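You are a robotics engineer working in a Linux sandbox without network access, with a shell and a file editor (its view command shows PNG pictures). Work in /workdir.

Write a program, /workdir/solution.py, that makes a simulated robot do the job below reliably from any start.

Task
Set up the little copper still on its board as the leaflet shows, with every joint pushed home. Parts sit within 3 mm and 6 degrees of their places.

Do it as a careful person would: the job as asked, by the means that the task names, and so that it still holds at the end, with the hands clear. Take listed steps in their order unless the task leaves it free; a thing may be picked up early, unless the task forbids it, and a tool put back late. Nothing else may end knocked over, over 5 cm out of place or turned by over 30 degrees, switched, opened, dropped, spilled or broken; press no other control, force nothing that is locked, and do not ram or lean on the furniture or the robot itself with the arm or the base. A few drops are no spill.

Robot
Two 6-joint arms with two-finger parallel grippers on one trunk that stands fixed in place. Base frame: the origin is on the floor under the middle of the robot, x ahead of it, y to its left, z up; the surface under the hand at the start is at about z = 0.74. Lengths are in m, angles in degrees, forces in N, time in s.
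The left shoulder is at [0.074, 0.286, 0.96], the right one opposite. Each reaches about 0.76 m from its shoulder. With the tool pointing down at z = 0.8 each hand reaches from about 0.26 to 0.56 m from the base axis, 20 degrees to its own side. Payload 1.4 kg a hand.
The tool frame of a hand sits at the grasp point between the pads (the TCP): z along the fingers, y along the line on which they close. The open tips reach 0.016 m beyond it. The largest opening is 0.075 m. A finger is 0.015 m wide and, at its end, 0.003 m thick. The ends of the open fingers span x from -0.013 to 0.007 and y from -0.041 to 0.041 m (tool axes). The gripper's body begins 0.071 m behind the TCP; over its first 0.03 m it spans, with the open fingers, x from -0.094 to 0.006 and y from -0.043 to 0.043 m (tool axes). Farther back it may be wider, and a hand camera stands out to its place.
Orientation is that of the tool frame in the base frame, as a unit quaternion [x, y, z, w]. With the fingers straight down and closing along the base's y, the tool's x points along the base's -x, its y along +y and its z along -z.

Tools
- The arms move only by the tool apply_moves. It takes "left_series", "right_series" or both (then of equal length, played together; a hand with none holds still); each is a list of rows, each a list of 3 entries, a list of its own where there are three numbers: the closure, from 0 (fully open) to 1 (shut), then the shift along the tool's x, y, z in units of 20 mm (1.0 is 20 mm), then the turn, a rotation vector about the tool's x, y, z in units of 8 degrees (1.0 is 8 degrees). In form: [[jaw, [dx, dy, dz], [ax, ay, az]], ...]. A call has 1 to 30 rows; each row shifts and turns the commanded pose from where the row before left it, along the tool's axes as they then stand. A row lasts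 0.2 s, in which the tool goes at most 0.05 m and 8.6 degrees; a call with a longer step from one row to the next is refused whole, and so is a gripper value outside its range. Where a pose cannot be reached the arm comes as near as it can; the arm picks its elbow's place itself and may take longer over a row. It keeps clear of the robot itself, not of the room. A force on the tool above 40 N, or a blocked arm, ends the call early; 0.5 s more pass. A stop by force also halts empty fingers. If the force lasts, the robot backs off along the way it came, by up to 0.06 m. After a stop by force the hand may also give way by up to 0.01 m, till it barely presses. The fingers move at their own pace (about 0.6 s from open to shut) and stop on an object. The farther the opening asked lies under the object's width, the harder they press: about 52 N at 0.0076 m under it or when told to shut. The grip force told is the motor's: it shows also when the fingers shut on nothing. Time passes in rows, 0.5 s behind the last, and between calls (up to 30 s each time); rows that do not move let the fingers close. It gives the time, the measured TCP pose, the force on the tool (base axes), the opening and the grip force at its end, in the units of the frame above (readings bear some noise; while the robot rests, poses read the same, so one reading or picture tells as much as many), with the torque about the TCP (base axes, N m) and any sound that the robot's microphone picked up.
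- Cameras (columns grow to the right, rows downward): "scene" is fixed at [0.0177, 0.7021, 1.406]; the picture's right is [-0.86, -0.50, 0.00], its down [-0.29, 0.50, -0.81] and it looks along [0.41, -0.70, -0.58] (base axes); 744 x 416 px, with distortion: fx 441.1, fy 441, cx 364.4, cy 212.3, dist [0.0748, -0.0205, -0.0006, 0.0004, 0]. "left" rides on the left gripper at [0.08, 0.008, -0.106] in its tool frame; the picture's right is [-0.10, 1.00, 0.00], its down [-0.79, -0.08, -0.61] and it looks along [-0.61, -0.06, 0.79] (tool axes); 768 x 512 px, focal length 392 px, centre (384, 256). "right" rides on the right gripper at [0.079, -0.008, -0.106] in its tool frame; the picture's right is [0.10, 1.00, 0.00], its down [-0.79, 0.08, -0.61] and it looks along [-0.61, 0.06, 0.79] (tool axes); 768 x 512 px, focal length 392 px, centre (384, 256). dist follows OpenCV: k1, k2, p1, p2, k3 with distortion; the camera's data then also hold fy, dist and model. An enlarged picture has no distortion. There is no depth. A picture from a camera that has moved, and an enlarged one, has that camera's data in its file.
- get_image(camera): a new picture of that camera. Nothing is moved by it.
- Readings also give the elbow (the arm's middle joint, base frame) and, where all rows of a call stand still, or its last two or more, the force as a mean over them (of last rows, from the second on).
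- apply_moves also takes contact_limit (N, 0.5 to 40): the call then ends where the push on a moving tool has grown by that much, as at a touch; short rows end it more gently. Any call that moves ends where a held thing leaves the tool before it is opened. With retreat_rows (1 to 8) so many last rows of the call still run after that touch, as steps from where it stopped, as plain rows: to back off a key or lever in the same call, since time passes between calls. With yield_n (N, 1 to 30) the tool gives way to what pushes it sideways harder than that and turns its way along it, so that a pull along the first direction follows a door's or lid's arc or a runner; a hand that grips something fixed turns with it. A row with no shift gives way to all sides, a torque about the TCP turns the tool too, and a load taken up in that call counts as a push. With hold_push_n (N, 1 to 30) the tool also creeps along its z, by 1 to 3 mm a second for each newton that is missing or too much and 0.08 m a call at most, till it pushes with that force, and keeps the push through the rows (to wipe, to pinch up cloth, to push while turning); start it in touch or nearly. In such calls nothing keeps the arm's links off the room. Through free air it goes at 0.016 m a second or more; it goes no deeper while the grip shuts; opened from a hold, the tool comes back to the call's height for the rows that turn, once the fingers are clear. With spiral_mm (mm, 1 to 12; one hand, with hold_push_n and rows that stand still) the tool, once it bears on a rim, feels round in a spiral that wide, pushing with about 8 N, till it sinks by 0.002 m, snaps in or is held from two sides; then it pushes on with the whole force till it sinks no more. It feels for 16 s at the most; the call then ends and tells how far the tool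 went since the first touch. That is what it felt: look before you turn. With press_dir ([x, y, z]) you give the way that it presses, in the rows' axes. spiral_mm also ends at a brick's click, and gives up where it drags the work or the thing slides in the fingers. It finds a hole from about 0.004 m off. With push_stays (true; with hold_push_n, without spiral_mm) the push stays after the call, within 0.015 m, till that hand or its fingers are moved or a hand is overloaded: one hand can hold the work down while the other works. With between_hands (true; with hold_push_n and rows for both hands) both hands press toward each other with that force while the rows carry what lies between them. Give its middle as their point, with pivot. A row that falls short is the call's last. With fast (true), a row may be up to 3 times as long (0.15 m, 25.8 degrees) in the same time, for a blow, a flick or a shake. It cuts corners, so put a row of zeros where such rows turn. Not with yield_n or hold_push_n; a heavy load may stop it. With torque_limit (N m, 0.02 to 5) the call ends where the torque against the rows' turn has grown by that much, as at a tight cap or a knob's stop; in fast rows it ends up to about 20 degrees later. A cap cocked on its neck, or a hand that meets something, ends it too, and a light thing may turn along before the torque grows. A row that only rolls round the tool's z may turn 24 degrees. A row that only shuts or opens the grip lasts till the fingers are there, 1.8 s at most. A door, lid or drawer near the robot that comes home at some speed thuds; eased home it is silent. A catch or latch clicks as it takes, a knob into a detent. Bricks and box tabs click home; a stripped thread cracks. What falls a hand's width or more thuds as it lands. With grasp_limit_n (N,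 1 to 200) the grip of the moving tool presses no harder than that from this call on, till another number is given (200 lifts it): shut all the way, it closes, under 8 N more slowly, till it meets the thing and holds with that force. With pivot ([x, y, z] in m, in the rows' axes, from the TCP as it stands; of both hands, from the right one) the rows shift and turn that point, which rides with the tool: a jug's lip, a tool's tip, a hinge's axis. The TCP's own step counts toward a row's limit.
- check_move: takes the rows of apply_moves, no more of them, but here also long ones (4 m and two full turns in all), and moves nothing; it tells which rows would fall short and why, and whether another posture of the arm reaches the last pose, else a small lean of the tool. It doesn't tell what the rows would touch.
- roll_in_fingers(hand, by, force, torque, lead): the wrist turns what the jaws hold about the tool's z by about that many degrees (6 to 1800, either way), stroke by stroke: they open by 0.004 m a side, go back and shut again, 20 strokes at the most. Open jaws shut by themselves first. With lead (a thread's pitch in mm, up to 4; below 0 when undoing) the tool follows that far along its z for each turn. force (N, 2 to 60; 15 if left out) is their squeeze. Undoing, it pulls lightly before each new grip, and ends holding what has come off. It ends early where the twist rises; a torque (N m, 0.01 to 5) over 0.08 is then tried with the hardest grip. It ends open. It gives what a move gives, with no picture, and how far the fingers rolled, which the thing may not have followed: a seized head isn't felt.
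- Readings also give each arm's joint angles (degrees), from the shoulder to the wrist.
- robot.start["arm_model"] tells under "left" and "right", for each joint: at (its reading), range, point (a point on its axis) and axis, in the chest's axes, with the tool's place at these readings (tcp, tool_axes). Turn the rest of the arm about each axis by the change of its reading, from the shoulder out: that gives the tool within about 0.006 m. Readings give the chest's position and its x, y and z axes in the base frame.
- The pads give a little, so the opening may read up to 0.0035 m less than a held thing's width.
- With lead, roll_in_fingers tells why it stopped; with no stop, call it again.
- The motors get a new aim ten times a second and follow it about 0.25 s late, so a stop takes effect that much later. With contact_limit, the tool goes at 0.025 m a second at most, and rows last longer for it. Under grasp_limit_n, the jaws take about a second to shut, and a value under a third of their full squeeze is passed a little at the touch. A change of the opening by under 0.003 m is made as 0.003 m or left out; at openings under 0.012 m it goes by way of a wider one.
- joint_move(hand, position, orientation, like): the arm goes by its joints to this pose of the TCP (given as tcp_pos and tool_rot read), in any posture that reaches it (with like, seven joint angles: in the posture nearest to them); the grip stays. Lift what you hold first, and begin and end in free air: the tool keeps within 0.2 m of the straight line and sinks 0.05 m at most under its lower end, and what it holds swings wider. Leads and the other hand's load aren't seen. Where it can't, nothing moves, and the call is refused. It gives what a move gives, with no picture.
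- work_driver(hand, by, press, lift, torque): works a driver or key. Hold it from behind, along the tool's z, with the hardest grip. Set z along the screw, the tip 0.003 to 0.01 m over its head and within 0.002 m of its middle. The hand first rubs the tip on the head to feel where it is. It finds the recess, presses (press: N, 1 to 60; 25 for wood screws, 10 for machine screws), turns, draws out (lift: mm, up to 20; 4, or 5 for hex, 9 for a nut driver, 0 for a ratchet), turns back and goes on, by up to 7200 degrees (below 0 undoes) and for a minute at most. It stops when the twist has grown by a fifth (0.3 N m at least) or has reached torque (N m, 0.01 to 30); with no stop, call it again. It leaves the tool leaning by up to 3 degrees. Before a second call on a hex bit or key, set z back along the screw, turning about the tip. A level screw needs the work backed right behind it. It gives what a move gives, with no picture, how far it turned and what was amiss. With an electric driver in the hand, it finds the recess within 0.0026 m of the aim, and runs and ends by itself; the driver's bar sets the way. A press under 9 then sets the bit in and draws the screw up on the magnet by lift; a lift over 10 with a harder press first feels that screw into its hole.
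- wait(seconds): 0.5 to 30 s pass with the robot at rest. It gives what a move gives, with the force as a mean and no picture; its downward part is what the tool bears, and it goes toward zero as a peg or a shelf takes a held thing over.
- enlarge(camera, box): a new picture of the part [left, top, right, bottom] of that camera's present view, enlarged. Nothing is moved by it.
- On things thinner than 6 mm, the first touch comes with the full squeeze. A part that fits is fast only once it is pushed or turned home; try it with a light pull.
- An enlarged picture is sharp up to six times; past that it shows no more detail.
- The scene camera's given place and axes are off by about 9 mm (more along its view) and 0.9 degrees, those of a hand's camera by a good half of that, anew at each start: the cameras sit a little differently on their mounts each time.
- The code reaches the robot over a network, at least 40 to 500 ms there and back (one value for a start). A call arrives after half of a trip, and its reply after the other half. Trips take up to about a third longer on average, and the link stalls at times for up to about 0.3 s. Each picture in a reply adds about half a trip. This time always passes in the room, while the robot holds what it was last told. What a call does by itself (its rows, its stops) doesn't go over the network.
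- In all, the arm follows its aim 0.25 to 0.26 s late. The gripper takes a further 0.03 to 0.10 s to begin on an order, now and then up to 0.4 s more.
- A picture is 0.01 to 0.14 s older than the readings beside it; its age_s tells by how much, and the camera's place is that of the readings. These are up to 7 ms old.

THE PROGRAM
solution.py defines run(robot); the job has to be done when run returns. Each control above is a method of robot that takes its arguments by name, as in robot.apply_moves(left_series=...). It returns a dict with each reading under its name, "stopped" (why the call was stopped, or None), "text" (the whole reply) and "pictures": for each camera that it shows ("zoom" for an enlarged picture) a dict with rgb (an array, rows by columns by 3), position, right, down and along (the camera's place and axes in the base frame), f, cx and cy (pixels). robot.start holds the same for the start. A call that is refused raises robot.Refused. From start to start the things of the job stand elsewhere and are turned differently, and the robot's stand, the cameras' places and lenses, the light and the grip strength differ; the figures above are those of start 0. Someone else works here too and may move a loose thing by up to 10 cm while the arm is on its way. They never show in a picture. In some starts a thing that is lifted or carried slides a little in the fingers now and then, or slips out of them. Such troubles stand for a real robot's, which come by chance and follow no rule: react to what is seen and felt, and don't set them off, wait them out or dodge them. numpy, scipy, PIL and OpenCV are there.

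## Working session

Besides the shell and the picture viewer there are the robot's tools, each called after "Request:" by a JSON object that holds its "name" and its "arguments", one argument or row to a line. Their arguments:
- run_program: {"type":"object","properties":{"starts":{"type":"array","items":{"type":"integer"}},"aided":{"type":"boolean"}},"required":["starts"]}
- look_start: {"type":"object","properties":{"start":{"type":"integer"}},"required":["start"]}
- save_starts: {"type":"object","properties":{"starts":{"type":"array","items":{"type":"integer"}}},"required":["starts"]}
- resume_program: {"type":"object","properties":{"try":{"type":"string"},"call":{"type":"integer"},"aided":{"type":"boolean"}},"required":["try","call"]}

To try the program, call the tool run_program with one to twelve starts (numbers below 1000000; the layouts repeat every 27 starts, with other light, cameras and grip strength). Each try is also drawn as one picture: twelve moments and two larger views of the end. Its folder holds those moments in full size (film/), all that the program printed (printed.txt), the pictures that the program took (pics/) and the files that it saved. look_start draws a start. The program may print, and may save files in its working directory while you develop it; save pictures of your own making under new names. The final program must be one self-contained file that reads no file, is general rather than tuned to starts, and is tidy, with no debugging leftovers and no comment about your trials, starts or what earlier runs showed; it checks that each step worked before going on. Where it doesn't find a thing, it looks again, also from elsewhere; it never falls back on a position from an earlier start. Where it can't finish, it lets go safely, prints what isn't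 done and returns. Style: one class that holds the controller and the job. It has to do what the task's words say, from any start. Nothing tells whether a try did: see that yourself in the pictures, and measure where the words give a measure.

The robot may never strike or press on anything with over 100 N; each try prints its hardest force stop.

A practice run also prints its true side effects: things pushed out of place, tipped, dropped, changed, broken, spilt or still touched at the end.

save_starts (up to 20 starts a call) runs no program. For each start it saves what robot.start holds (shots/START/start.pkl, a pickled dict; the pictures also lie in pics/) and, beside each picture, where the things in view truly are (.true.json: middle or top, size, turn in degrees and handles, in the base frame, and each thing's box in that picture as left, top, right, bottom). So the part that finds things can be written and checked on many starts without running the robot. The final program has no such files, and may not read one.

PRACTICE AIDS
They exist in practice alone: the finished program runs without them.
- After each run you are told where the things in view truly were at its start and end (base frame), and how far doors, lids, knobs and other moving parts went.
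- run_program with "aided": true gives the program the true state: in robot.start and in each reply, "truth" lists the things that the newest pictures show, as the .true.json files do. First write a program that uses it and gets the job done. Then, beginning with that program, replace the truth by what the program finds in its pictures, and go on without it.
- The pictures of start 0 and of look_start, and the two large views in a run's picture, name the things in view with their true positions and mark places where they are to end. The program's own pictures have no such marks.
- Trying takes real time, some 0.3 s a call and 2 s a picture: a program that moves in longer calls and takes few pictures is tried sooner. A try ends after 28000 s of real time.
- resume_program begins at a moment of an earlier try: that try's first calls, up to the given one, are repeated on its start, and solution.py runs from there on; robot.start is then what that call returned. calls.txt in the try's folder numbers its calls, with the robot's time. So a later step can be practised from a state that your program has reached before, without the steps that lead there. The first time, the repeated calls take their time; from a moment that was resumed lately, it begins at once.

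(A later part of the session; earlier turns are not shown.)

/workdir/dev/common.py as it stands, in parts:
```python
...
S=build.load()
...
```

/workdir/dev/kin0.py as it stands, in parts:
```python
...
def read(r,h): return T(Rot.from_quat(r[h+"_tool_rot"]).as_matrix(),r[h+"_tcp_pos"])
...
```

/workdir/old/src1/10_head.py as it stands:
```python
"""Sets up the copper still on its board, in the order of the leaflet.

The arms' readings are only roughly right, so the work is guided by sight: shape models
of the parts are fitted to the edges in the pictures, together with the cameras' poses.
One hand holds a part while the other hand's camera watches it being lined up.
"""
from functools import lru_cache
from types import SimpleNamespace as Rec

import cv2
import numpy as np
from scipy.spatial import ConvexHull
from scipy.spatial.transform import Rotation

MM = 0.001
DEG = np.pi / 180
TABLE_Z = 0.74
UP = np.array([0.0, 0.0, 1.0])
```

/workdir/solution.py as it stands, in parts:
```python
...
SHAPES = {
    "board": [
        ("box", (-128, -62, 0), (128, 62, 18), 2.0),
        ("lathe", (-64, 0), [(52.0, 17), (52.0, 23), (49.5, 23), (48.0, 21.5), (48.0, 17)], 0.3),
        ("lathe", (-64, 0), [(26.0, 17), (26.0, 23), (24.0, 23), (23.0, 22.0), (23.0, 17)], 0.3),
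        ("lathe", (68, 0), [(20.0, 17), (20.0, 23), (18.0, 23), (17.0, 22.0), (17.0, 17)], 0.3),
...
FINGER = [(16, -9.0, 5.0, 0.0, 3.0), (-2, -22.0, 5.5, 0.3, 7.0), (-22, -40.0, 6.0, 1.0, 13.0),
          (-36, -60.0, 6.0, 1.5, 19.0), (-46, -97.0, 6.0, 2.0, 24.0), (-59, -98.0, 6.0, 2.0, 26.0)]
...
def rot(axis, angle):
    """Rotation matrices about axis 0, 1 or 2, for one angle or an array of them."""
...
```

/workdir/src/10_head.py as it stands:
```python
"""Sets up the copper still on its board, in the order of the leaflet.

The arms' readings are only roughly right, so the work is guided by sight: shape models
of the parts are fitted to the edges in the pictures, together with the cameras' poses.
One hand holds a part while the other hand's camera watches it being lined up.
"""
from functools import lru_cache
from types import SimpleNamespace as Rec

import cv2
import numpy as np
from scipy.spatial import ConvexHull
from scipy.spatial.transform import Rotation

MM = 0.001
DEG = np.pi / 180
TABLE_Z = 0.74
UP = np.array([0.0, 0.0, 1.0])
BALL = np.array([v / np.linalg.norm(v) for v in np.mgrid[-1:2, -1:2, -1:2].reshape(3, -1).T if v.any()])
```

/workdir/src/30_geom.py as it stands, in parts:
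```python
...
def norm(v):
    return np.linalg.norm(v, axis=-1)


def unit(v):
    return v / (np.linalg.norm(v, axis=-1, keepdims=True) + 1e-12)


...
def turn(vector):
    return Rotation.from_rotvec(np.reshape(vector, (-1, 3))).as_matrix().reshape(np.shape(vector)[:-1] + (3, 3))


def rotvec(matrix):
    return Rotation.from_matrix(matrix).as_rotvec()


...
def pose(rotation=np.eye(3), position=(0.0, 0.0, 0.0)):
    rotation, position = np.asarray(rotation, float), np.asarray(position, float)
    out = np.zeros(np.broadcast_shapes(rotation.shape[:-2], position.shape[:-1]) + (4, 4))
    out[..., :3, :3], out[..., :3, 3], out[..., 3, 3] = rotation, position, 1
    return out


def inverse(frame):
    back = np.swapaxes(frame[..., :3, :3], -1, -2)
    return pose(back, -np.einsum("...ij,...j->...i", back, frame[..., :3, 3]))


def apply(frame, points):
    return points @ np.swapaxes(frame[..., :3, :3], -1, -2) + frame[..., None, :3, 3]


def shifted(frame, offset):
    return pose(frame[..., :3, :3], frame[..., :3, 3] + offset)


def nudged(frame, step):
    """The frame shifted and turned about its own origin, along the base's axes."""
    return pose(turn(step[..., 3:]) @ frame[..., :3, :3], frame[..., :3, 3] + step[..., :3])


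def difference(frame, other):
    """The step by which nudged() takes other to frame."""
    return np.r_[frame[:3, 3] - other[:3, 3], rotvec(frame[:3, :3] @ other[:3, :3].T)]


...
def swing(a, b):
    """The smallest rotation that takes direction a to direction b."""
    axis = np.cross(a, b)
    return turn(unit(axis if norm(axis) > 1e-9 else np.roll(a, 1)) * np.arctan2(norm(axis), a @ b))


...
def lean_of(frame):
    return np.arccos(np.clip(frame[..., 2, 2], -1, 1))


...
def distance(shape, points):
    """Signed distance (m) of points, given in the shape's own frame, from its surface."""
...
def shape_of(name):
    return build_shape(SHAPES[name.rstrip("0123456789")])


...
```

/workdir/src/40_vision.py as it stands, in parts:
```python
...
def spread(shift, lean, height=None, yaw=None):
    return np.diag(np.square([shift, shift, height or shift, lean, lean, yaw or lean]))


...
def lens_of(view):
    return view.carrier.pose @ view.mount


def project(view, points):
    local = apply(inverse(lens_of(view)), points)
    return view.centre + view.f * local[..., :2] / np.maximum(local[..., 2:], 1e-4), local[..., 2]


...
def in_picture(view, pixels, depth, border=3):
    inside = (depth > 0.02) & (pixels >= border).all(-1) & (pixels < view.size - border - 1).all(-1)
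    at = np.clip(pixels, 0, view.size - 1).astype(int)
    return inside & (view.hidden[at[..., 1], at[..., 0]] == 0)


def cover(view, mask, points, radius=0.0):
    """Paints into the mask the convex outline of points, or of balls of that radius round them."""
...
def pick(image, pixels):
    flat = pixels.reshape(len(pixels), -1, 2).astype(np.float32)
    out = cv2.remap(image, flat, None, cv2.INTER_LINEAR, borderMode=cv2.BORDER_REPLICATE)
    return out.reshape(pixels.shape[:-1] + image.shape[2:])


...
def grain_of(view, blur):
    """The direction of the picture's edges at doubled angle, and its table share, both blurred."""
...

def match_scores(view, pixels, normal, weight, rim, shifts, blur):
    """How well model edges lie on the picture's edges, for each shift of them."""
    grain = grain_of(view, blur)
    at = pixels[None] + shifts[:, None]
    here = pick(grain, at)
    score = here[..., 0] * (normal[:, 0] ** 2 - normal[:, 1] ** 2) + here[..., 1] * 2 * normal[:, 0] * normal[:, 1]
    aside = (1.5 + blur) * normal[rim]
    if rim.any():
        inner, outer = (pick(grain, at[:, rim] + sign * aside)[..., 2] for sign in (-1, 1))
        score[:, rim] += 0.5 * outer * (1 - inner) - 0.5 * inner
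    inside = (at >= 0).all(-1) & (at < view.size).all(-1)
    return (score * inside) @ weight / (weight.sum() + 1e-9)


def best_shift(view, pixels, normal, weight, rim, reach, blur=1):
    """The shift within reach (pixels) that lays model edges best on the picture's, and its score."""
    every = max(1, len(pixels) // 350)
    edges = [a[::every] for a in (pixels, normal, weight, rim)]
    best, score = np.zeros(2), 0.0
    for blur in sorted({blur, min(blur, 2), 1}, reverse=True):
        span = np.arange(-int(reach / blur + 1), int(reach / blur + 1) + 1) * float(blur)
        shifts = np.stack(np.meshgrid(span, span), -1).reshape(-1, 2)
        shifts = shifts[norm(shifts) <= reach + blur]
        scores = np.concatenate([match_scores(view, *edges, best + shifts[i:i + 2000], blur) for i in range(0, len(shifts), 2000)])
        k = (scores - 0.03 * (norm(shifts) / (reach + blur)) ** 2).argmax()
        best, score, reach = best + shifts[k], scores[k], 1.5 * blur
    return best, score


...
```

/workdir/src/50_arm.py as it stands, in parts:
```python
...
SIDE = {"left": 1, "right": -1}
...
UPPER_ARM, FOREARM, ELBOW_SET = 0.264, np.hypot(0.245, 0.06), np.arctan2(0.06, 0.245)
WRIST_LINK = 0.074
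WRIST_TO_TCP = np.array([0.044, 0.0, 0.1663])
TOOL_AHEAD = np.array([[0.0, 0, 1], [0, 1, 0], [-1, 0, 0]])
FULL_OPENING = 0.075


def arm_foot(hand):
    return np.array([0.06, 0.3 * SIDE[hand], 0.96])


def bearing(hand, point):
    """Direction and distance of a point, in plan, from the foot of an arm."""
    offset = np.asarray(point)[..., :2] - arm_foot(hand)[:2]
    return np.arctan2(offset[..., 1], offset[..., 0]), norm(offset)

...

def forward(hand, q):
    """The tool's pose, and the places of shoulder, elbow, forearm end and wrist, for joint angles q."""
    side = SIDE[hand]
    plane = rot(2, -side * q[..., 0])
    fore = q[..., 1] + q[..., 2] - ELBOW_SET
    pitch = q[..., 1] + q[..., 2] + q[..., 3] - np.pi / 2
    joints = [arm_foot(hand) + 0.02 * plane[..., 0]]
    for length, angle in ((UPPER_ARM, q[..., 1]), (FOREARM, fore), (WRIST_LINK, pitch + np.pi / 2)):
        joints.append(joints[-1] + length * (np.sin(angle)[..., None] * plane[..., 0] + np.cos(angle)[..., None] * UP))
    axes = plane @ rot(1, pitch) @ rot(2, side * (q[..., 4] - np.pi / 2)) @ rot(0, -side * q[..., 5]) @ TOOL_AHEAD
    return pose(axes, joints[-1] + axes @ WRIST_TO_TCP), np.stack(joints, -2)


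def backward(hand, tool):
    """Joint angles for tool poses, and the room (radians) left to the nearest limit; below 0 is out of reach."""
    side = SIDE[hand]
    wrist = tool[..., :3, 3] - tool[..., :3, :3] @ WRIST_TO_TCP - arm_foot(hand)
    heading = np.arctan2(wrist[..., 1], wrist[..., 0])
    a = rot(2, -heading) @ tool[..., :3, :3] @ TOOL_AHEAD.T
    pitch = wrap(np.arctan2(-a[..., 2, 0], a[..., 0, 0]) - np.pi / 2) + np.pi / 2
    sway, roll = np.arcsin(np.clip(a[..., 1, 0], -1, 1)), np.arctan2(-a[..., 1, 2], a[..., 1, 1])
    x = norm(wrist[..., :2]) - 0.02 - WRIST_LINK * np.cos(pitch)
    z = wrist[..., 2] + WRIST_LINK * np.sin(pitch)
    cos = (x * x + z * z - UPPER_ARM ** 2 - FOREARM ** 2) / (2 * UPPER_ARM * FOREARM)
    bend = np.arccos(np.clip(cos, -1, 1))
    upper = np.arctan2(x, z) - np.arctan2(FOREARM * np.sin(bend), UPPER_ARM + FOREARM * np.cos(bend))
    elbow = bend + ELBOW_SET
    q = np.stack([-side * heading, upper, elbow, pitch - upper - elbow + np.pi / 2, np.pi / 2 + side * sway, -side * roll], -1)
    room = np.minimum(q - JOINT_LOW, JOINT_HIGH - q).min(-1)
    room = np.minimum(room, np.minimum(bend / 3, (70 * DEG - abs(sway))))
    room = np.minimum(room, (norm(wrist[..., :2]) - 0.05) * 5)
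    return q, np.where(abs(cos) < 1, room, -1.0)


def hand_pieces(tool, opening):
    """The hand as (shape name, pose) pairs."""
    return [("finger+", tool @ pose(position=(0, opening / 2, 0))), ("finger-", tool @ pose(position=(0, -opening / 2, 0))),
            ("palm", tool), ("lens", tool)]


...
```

```bash
cd /workdir && python3 - <<'EOF'
p='/workdir/src/40_vision.py';s=open(p).read()
a=s.index('def match_scores(');b=s.index('def best_shift(')
s=s[:a]+'''def match_scores(view, pixels, normal, weight, rim, blur):
    """How well model edges lie on the picture's edges, for each of several placings of them."""
    grain, normal = grain_of(view, blur), np.broadcast_to(normal, pixels.shape)
    here, nx, ny = pick(grain, pixels), normal[..., 0], normal[..., 1]
    score = here[..., 0] * (nx * nx - ny * ny) + here[..., 1] * 2 * nx * ny
    if rim.any():
        inner, outer = (pick(grain, pixels[:, rim] + side * (1.5 + blur) * normal[:, rim])[..., 2] for side in (-1, 1))
        score[:, rim] += 0.5 * outer * (1 - inner) - 0.5 * inner
    return (score * in_picture(view, pixels, 1.0, 0)) @ weight / (weight.sum() + 1e-9)


def pose_scores(view, edges, frames, blur):
    """The same for several poses of one thing."""
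    some = slice(None, None, max(1, len(edges.index) // 200))
    pixels, _ = project(view, apply(frames, edges.points[some]))
    normal = unit((edges.normals[some] @ np.swapaxes(frames[:, :3, :3], 1, 2) @ lens_of(view)[:3, :3])[..., :2])
    return match_scores(view, pixels, normal, (edges.lengths * edges.trust)[some], edges.rim[some], blur)


'''+s[b:]
s=s.replace('''    edges = [a[::every] for a in (pixels, normal, weight, rim)]
''','''    pixels, *edges = (a[::every] for a in (pixels, normal, weight, rim))
''')
s=s.replace('''        scores = np.concatenate([match_scores(view, *edges, best + shifts[i:i + 2000], blur) for i in range(0, len(shifts), 2000)])
''','''        scores = match_scores(view, pixels + best + shifts[:, None], *edges, blur)
''')
open(p,'w').write(s)

p='/workdir/src/50_arm.py';s=open(p).read()
a=s.index('def forward(');b=s.index('def backward(')
s=s[:a]+'''def forward(hand, q):
    """For joint angles q: the tool's pose, and the places of shoulder, elbow, forearm end, wrist and wrist motor."""
    side = SIDE[hand]
    plane = rot(2, -side * q[..., 0])
    fore = q[..., 1] + q[..., 2] - ELBOW_SET
    pitch = q[..., 1] + q[..., 2] + q[..., 3] - np.pi / 2
    joints = [arm_foot(hand) + 0.02 * plane[..., 0]]
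    for length, angle in ((UPPER_ARM, q[..., 1]), (FOREARM, fore), (WRIST_LINK, pitch + np.pi / 2), (0.06, pitch)):
        joints.append(joints[-1] + length * (np.sin(angle)[..., None] * plane[..., 0] + np.cos(angle)[..., None] * UP))
    axes = plane @ rot(1, pitch) @ rot(2, side * (q[..., 4] - np.pi / 2)) @ rot(0, -side * q[..., 5]) @ TOOL_AHEAD
    return pose(axes, joints[3] + axes @ WRIST_TO_TCP), np.stack(joints, -2)


'''+s[b:]
a=s.index('def hand_pieces(')
s=s[:a]+'''def fault_slopes(hand, q):
    """How far the tool is off its reading for each of an arm's possible faults, at their likely size."""
    tool, joints = forward(hand, q)
    tip, foot, axes = tool[..., :3, 3], arm_foot(hand), np.moveaxis(tool[..., :3, :3], -1, 0)
    shoulder, elbow, forearm, wrist, motor = np.moveaxis(joints, -2, 0)
    across = rot(2, -SIDE[hand] * q[..., 0])[..., 1]
    hinges = [(UP, foot, 0.5), (across, shoulder, 1.0), (across, elbow, 0.6), (across, forearm, 2.6),
              (unit(motor - wrist), wrist, 1.5), (axes[2], wrist, 1.6)]
    hinges += [(axis, foot, 0.8) for axis in np.eye(3)] + [(axis, tip, 0.4) for axis in axes]
    slides = [(axis, 7.0) for axis in np.eye(3)] + [(axis, 2.5) for axis in axes]
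    columns = [np.concatenate([np.cross(axis, tip - point), axis + 0 * tip], -1) * size * DEG for axis, point, size in hinges]
    columns += [np.concatenate([axis + 0 * tip, 0 * tip], -1) * size * MM for axis, size in slides]
    return np.stack(columns, -1)


def likeness(q, spell, sightings):
    """How much of the error that the faults leave unexplained a posture shares with sighted ones.

    A spell is a time with the same load, in which the error is more alike.
    """
    apart = (np.square(q[..., None, :] - np.reshape([s.q for s in sightings], (-1, 6))) * (1, 1, 1, 1, 1, 0.3)).sum(-1)
    return np.exp(-apart / 0.5) * np.array([1 + 2 * (s.spell == spell) for s in sightings])


def learn_faults(arm):
    """Regresses the arm's error on all the sightings of its true pose."""
    if arm.sightings:
        arm.slopes = np.vstack([fault_slopes(arm.hand, s.q) for s in arm.sightings])
        alike = np.array([likeness(s.q, s.spell, arm.sightings) for s in arm.sightings])
        noise = block_diag(*[s.noise for s in arm.sightings])
        arm.gain = np.linalg.inv(arm.slopes @ arm.slopes.T + np.kron(alike, LOCAL_ERROR) + noise)
        arm.weights = arm.gain @ np.concatenate([s.error for s in arm.sightings])


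def pose_error(arm, q):
    """The expected step from the tool's pose as read to its true pose."""
    local = likeness(q, arm.spell, arm.sightings) @ arm.weights.reshape(-1, 6) @ LOCAL_ERROR
    return fault_slopes(arm.hand, q) @ (arm.slopes.T @ arm.weights) + local


def pose_doubt(arm, q):
    slopes = fault_slopes(arm.hand, q)
    shared = slopes @ arm.slopes.T + np.kron(likeness(q, arm.spell, arm.sightings), LOCAL_ERROR)
    return slopes @ slopes.T + 3 * LOCAL_ERROR - shared @ arm.gain @ shared.T + spread(0.6 * MM, 0.15 * DEG)


def sighting(q, spell, reading, tool):
    """What the pictures alone told of a fitted tool's error."""
    sharp = np.linalg.inv(tool.cov)
    noise = np.linalg.inv(sharp - np.linalg.inv(tool.prior) + np.linalg.inv(spread(0.05, 10 * DEG)))
    error = difference(tool.mean, reading) + noise @ sharp @ difference(tool.pose, tool.mean)
    return Rec(q=q, spell=spell, error=error, noise=noise + spread(0.25 * MM, 0.07 * DEG))


def true_tool(arm, q):
    return nudged(forward(arm.hand, q)[0], pose_error(arm, q))


def order_for(arm, tool):
    """The pose to command so that the tool truly gets to these poses, its joint angles and their room."""
    order = tool
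    for _ in range(2):
        order = nudged(tool, -pose_error(arm, backward(arm.hand, order)[0]))
    return (order, *backward(arm.hand, order))


def strain(q, room):
    """A cost for postures near a limit or with a far turned wrist."""
    cost = 2 * np.clip(1 - room / (14 * DEG), 0, 1) ** 2 + 0.5 * (q[..., 4] - np.pi / 2) ** 2 + 0.12 * q[..., 5] ** 2
    return np.where((room > 2 * DEG) & (abs(q[..., 0]) < 105 * DEG), cost, np.inf)


def hand_pieces(tool, opening):
    """The hand as (shape name, pose) pairs."""
    return [("finger+", tool @ pose(position=(0, opening / 2, 0))),
            ("finger-", tool @ pose(position=(0, -opening / 2, 0))), ("palm", tool), ("lens", tool)]


@lru_cache(None)
def finger_points():
    points = []
    for z in (16, 13, 9, 5, 0, -6, -12, -19, -26, -33, -41, -49, -58):
        back, front, inner, outer = (np.interp(-z, -np.array(FINGER)[:, 0], column) for column in np.array(FINGER).T[1:])
        across = np.linspace(back, front, 2 + int((front - back) / (6 if z > -10 else 12)))
        points += [(x, y, z) for x in across for y in (inner, outer)]
    return np.array(points) * MM


def hand_balls(opening):
    """The hand as balls in the tool's frame, rows of x, y, z and radius; those of the fingers are points."""
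    finger = np.c_[finger_points() + (0, opening / 2, 0), np.zeros(len(finger_points()))]
    return np.vstack([HAND_BALLS, finger, finger * (1, -1, 1, 1)])


def link_balls(hand, q):
    """The arm's links as balls: first those of the upper arm."""
    joints = forward(hand, q)[1]
    share = np.array([np.interp(LINK_BALLS[:, 0], range(5), column) for column in np.eye(5)]).T
    centres = share @ joints
    return np.concatenate([centres, np.broadcast_to(LINK_BALLS[:, 1:], centres.shape[:-1] + (1,))], -1)


def placed_balls(frames, balls):
    centres = apply(frames, balls[:, :3])
    return np.concatenate([centres, np.broadcast_to(balls[:, 3:], centres.shape[:-1] + (1,))], -1)


def gap_to_things(balls, things):
    """The least gap (up to FAR) between each set of balls and the things, which are (name, pose) pairs."""
    flat = balls.reshape(-1, 4)
    gap, low, high = np.full(len(flat), FAR), flat[:, :3].min(0), flat[:, :3].max(0)
    for name, frame in things:
        shape = shape_of(name)
        middle = apply(frame, shape.middle[None])[0]
        if norm(middle - np.clip(middle, low, high)) < shape.radius + FAR + flat[:, 3].max():
            local = apply(inverse(frame), flat[:, :3])
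            near = np.flatnonzero(np.maximum(shape.low - local, local - shape.high).max(1) < FAR + flat[:, 3])
            if len(near):
                gap[near] = np.minimum(gap[near], distance(shape, local[near]) - flat[near, 3])
    return gap.reshape(balls.shape[:-1]).min(-1)


def gap_to_room(balls):
    """The same for the table and the platform that the arms stand on."""
    ahead, over = balls[..., 0] - PLATFORM_X, balls[..., 2] - PLATFORM_Z
    platform = np.hypot(np.maximum(ahead, 0), np.maximum(over, 0)) + np.minimum(np.maximum(ahead, over), 0)
    return (np.minimum(balls[..., 2] - TABLE_Z, platform) - balls[..., 3]).min(-1)


def gap_between(balls, others):
    apart = norm(balls[..., :, None, :3] - others[..., None, :, :3]) - balls[..., :, None, 3] - others[..., None, :, 3]
    return apart.min((-1, -2))


def hand_mask(view, opening, margin):
    """The pixels of a hand camera's view that its own hand covers."""
    mask = np.zeros(view.size[::-1], np.uint8)
    for name, frame in hand_pieces(view.carrier.pose, opening)[:2]:
        for piece in SHAPES[name]:
            cover(view, mask, apply(frame, np.array(piece[1]) * MM))
    palm = [(x, y, z) for x in (-96, 8) for y in (-64, 64) for z in (-85, -56)]
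    cover(view, mask, apply(view.carrier.pose, np.array(palm) * MM))
    return np.uint8(cv2.distanceTransform(1 - mask, cv2.DIST_L2, 3) <= margin * view.f / 0.11)


def rows_for(poses, jaw):
    """The rows of apply_moves that lead through commanded poses."""
    steps = inverse(poses[:-1]) @ poses[1:]
    return [[jaw, (step[:3, 3] / 0.02).tolist(), (rotvec(step[:3, :3]) / (8 * DEG)).tolist()] for step in steps]


def between(start, end, count):
    """Poses on the straight way from start to end, without start."""
    return nudged(start, np.outer(np.arange(1, count + 1) / count, difference(end, start)))


def paced(poses, pace, ease):
    """Poses, one for each row, along a way: no step is over pace, and the first and last steps are shorter."""
    steps = [difference(b, a) for a, b in zip(poses, poses[1:])]
    effort = np.r_[0, np.cumsum([max(norm(s[:3]) / pace, norm(s[3:]) / min(7 * DEG, 5 * pace), 1e-9) for s in steps])]
    count = int(np.ceil(effort[-1] + 2 * ease))
    speed = np.minimum(np.minimum(np.arange(1, count + 1), np.arange(count, 0, -1)) / (ease + 1), 1)
    at = np.interp(np.cumsum(speed) / speed.sum() * effort[-1], effort, np.arange(len(poses)))
    index = np.minimum(at.astype(int), len(steps) - 1)
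    return np.concatenate([poses[:1], nudged(poses[index], np.array(steps)[index] * (at - index)[:, None])])
'''
s=s.replace('''FULL_OPENING = 0.075
''','''FULL_OPENING = 0.075
PLATFORM_X, PLATFORM_Z = 0.155, 0.91
FAR = 0.03
LOCAL_ERROR = spread(0.55 * MM, 0.13 * DEG)
HAND_BALLS = MM * np.array(
    [(x, y, -73, 19) for x in (-81, -57, -33, -9) for y in (-30, -10, 10, 30)] + [(-82, 0, -95, 24)]
    + [(-44, 0, z, 37) for z in (-105, -135)] + [(x, 0, -121, 13) for x in (0, 20, 40, 60)]
    + [(83, y, -116, 25) for y in (-12, 12)], float)
LINK_BALLS = np.array([(t, 0.05) for t in np.arange(0, 1.01, 0.2)] + [(t, 0.045) for t in np.arange(1.2, 2.01, 0.2)]
                      + [(2.5, 0.042), (3, 0.042), (4, 0.045)])
''')
open(p,'w').write(s)
p='/workdir/src/10_head.py';s=open(p).read()
s=s.replace('from scipy.spatial import','from scipy.linalg import block_diag\nfrom scipy.spatial import')
open(p,'w').write(s)
EOF
cat > src/60_parts.py <<'EOF'


# ---------------------------------------------------------------- the parts and how to hold them

def part(base, x, z, entry, over, push, grasps):
    """A part sits at (x, 0, z) on its base, the last entry mm of its way in a socket, and comes in from over mm above.

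    push is the force (N) that takes it home. Grasps are (middle, closing direction, width, force, cost).
    """
    return Rec(base=base, seat=pose(position=(x * MM, 0, z * MM)), entry=entry * MM, over=over * MM, push=push, grasps=grasps)


X, Y = (1, 0, 0), (0, 1, 0)
ROUND_TUBE = [(0.151 * np.sin(a), np.cos(a), 0.989 * np.sin(a)) for a in np.arange(-75, 91, 15) * DEG]
PARTS = {
    "cup": part("board", 65, 16.6, 8, 35, 0, [((0, 0, 36), Y, 40.5, 14, 0)]),
    "burner": part("board", -65, 16.6, 8, 35, 0, [((0, 0, 14), Y, 44, 25, 0), ((0, 0, 16), Y, 44, 25, 0.3)]),
    "stand": part("board", 65, 16.6, 12, 65, 0, [((0, 0, 58), Y, 58, 40, 0)]
                  + [((x, 0, 56), Y, 58, 45, 0.7) for x in (-30, 30)] + [((x, 0, 58), X, 25.5, 45, 0.9) for x in (-33.3, 33.3)]),
    "furnace": part("board", -65, 16.6, 8, 58, 0, [((0, 47.5, 47), Y, 7, 45, 0)]),
    "tub": part("stand", 0, 56.6, 7.5, 32, 0, [((0, 36.5, 72.5), Y, 5, 45, 0)]),
    "boiler": part("furnace", 0, 44, 8, 32, 0, [((0, 0, 70), Y, 56, 40, 0), ((0, 26.5, 71), Y, 3, 45, 1.5)]),
    "worm": part("tub", 0, 11.3, 11, 88, 30, [((0, 0, 75), Y, 21, 45, 0), ((0, 0, 45), Y, 44.5, 25, 1.0)]),
    "sieve": part("boiler", 0, 60.6, 15.5, 40, 0, [((0, 0, 25), Y, 14, 25, 0)]),
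    "dome": part("boiler", 0, 68, 8, 48, 30, [((0, 0, 55), Y, 21, 45, 0), ((0, 0, 24), Y, 60, 45, 0.6)]),
    "neck": part("dome", 65, 28, 12, 36, 30, [((0, 0, 46), axis, 12, 45, 0.8 * abs(axis[2])) for axis in ROUND_TUBE]),
    "thermometer": part("neck", -43.2, 60, 13, 36, 25, [((0, 0, 18.5), Y, 30, 30, 0)]),
}
FIXTURES = ["board", "pipe holder", "block", "leaflet"]
SYMMETRY = {"board": 1, "pipe holder": 1, "leaflet": 1, "neck": 1, "stand": 2, "block": 4}
NECK_IN_HOLDER = pose(position=(0, 0, 6 * MM))


def twins(name, count):
    """The turns about its own axis that leave a part as it was; count of them if it is round."""
    return pose(rot(2, np.linspace(0, 2 * np.pi, SYMMETRY.get(name, count), endpoint=False)))


def open_width(width):
    return min(width + 0.016, FULL_OPENING)


@lru_cache(None)
def grasps_of(name):
    """The tool poses, in a part's frame, in which the fingers hold it without touching it elsewhere."""
    grasps = []
    for middle, closing, width, force, cost in PARTS[name].grasps:
        for y in (np.array(closing, float), -np.array(closing, float)):
            down = unit(y[2] * y - UP)
            for angle in np.arange(-170, 181, 10) * DEG:
                z, kept = turn(angle * y) @ down, 0
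                axes = np.column_stack([np.cross(y, z), y, z])
                for depth, extra in ((6, 0.0), (9, 0.1), (12, 0.45)):
                    frame = pose(axes, (middle - axes @ (-3, 0, depth)) * MM)
                    openings = (width * MM + 3 * MM, (width * MM + open_width(width * MM)) / 2, open_width(width * MM))
                    gaps = [gap_to_things(placed_balls(frame, hand_balls(o)), [(name, np.eye(4))]) for o in openings]
                    if kept < 2 + (depth == 12) and gaps[0] > -0.8 * MM and min(gaps[1:]) > 1.2 * MM:
                        kept += 1
                        grasps.append(Rec(frame=frame, width=width * MM, force=force, middle=np.array(middle) * MM,
                                          cost=cost + extra + 0.5 * (1 + z[2])))
    return grasps


@lru_cache(None)
def resting_poses(name):
    """The poses, round the origin and at height 0, in which a part can lie on a table; upright comes first."""
    shape = shape_of(name)
    points = shape.skin[ConvexHull(shape.skin).vertices] - shape.skin.mean(0)
    slopes = np.arange(0, 181, 2) * DEG
    headings = np.arange(0, 360 / SYMMETRY[name], 6) * DEG if name in SYMMETRY else [0.0]
    downs = np.array([(np.sin(a) * np.cos(b), np.sin(a) * np.sin(b), -np.cos(a)) for a in slopes for b in headings])
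    height = np.array([(points @ down).max() for down in downs])
    chosen = [] if name == "neck" else [-UP]
    for k in np.argsort(height):
        if height[k] <= height[downs @ downs[k] > np.cos(7 * DEG)].min() and all(downs[k] @ d < np.cos(15 * DEG) for d in chosen):
            chosen.append(downs[k])
    frames = [pose(swing(down, -UP) if down[2] < 0.9999 else rot(0, np.pi)) for down in chosen]
    return [shifted(f, -np.r_[apply(f, shape.middle[None])[0, :2], apply(f, shape.skin)[:, 2].min()]) for f in frames]


def way_in(tool):
    """The direction from which the open fingers come to a grasp: from above, along the pads."""
    return unit(UP - tool[2, 1] * tool[:3, 1] - 0.15 * tool[:3, 2])
EOF
cat > /tmp/t.py <<'EOF'
from common import *
for n in S.PARTS:
    t=time.time();G=S.grasps_of(n);t1=time.time();R=S.resting_poses(n)
    print(n,len(G),'%.1f %.1f'%(t1-t,time.time()-t1),[int(np.degrees(S.lean_of(r))) for r in R], sorted({(int(g.width*1000),int(round(np.degrees(np.arccos(-g.frame[2,2]))/10))) for g in G}) if n!='neck' else '')
EOF
cd dev && cp /tmp/t.py t.py && python3 t.py
```

```text
cup 216 0.1 0.0 [0, 180, 83] [(40, 0), (40, 1), (40, 2), (40, 3), (40, 4), (40, 5), (40, 6), (40, 7), (40, 8), (40, 9), (40, 10), (40, 11), (40, 12), (40, 13), (40, 14), (40, 15), (40, 16), (40, 17), (40, 18)]
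burner 432 0.2 0.0 [0, 139, 180, 89] [(44, 0), (44, 1), (44, 2), (44, 3), (44, 4), (44, 5), (44, 6), (44, 7), (44, 8), (44, 9), (44, 10), (44, 11), (44, 12), (44, 13), (44, 14), (44, 15), (44, 16), (44, 17), (44, 18)]
stand 470 0.5 0.0 [0, 180, 89, 89, 89] [(25, 1), (58, 0), (58, 1), (58, 2), (58, 3), (58, 4), (58, 5), (58, 6), (58, 7), (58, 8), (58, 9), (58, 10), (58, 11), (58, 12), (58, 13), (58, 14), (58, 15), (58, 16), (58, 17), (58, 18)]
furnace 36 0.1 0.0 [0, 180, 85] [(7, 0), (7, 1), (7, 2), (7, 3), (7, 4), (7, 5)]
tub 20 0.1 0.0 [0, 87, 180] [(5, 0), (5, 1), (5, 2), (5, 3), (5, 4)]
boiler 60 0.2 0.0 [0, 180, 123, 73] [(3, 0), (3, 1), (3, 2), (3, 3), (56, 0), (56, 1), (56, 2), (56, 3), (56, 4), (56, 5), (56, 6), (56, 7), (56, 8), (56, 9)]
worm 300 0.2 0.0 [0, 89, 180] [(21, 0), (21, 1), (21, 2), (21, 3), (21, 4), (21, 5), (21, 6), (21, 7), (21, 8), (21, 9), (44, 0), (44, 1), (44, 2), (44, 3), (44, 4), (44, 5), (44, 6), (44, 7), (44, 8), (44, 9), (44, 10), (44, 11), (44, 12), (44, 13), (44, 14), (44, 15), (44, 16), (44, 17), (44, 18)]
sieve 118 0.1 0.0 [0, 121, 180] [(14, 0), (14, 1), (14, 2), (14, 3), (14, 4), (14, 5), (14, 6), (14, 7), (14, 8), (14, 9), (14, 10), (14, 11)]
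dome 246 0.2 0.0 [0, 121, 180] [(21, 0), (21, 1), (21, 2), (21, 3), (21, 4), (21, 5), (21, 6), (21, 7), (60, 0), (60, 1), (60, 2), (60, 3), (60, 4), (60, 5), (60, 6), (60, 7), (60, 8), (60, 9), (60, 10), (60, 11), (60, 12), (60, 13), (60, 14), (60, 15), (60, 16), (60, 17), (60, 18)]
neck 1359 3.0 0.1 [89, 89, 103, 103, 119, 119, 139, 139, 153, 153, 161, 27, 27, 9] 
thermometer 216 0.1 0.0 [0, 45, 180] [(30, 0), (30, 1), (30, 2), (30, 3), (30, 4), (30, 5), (30, 6), (30, 7), (30, 8), (30, 9), (30, 10), (30, 11), (30, 12), (30, 13), (30, 14), (30, 15), (30, 16), (30, 17), (30, 18)]
```

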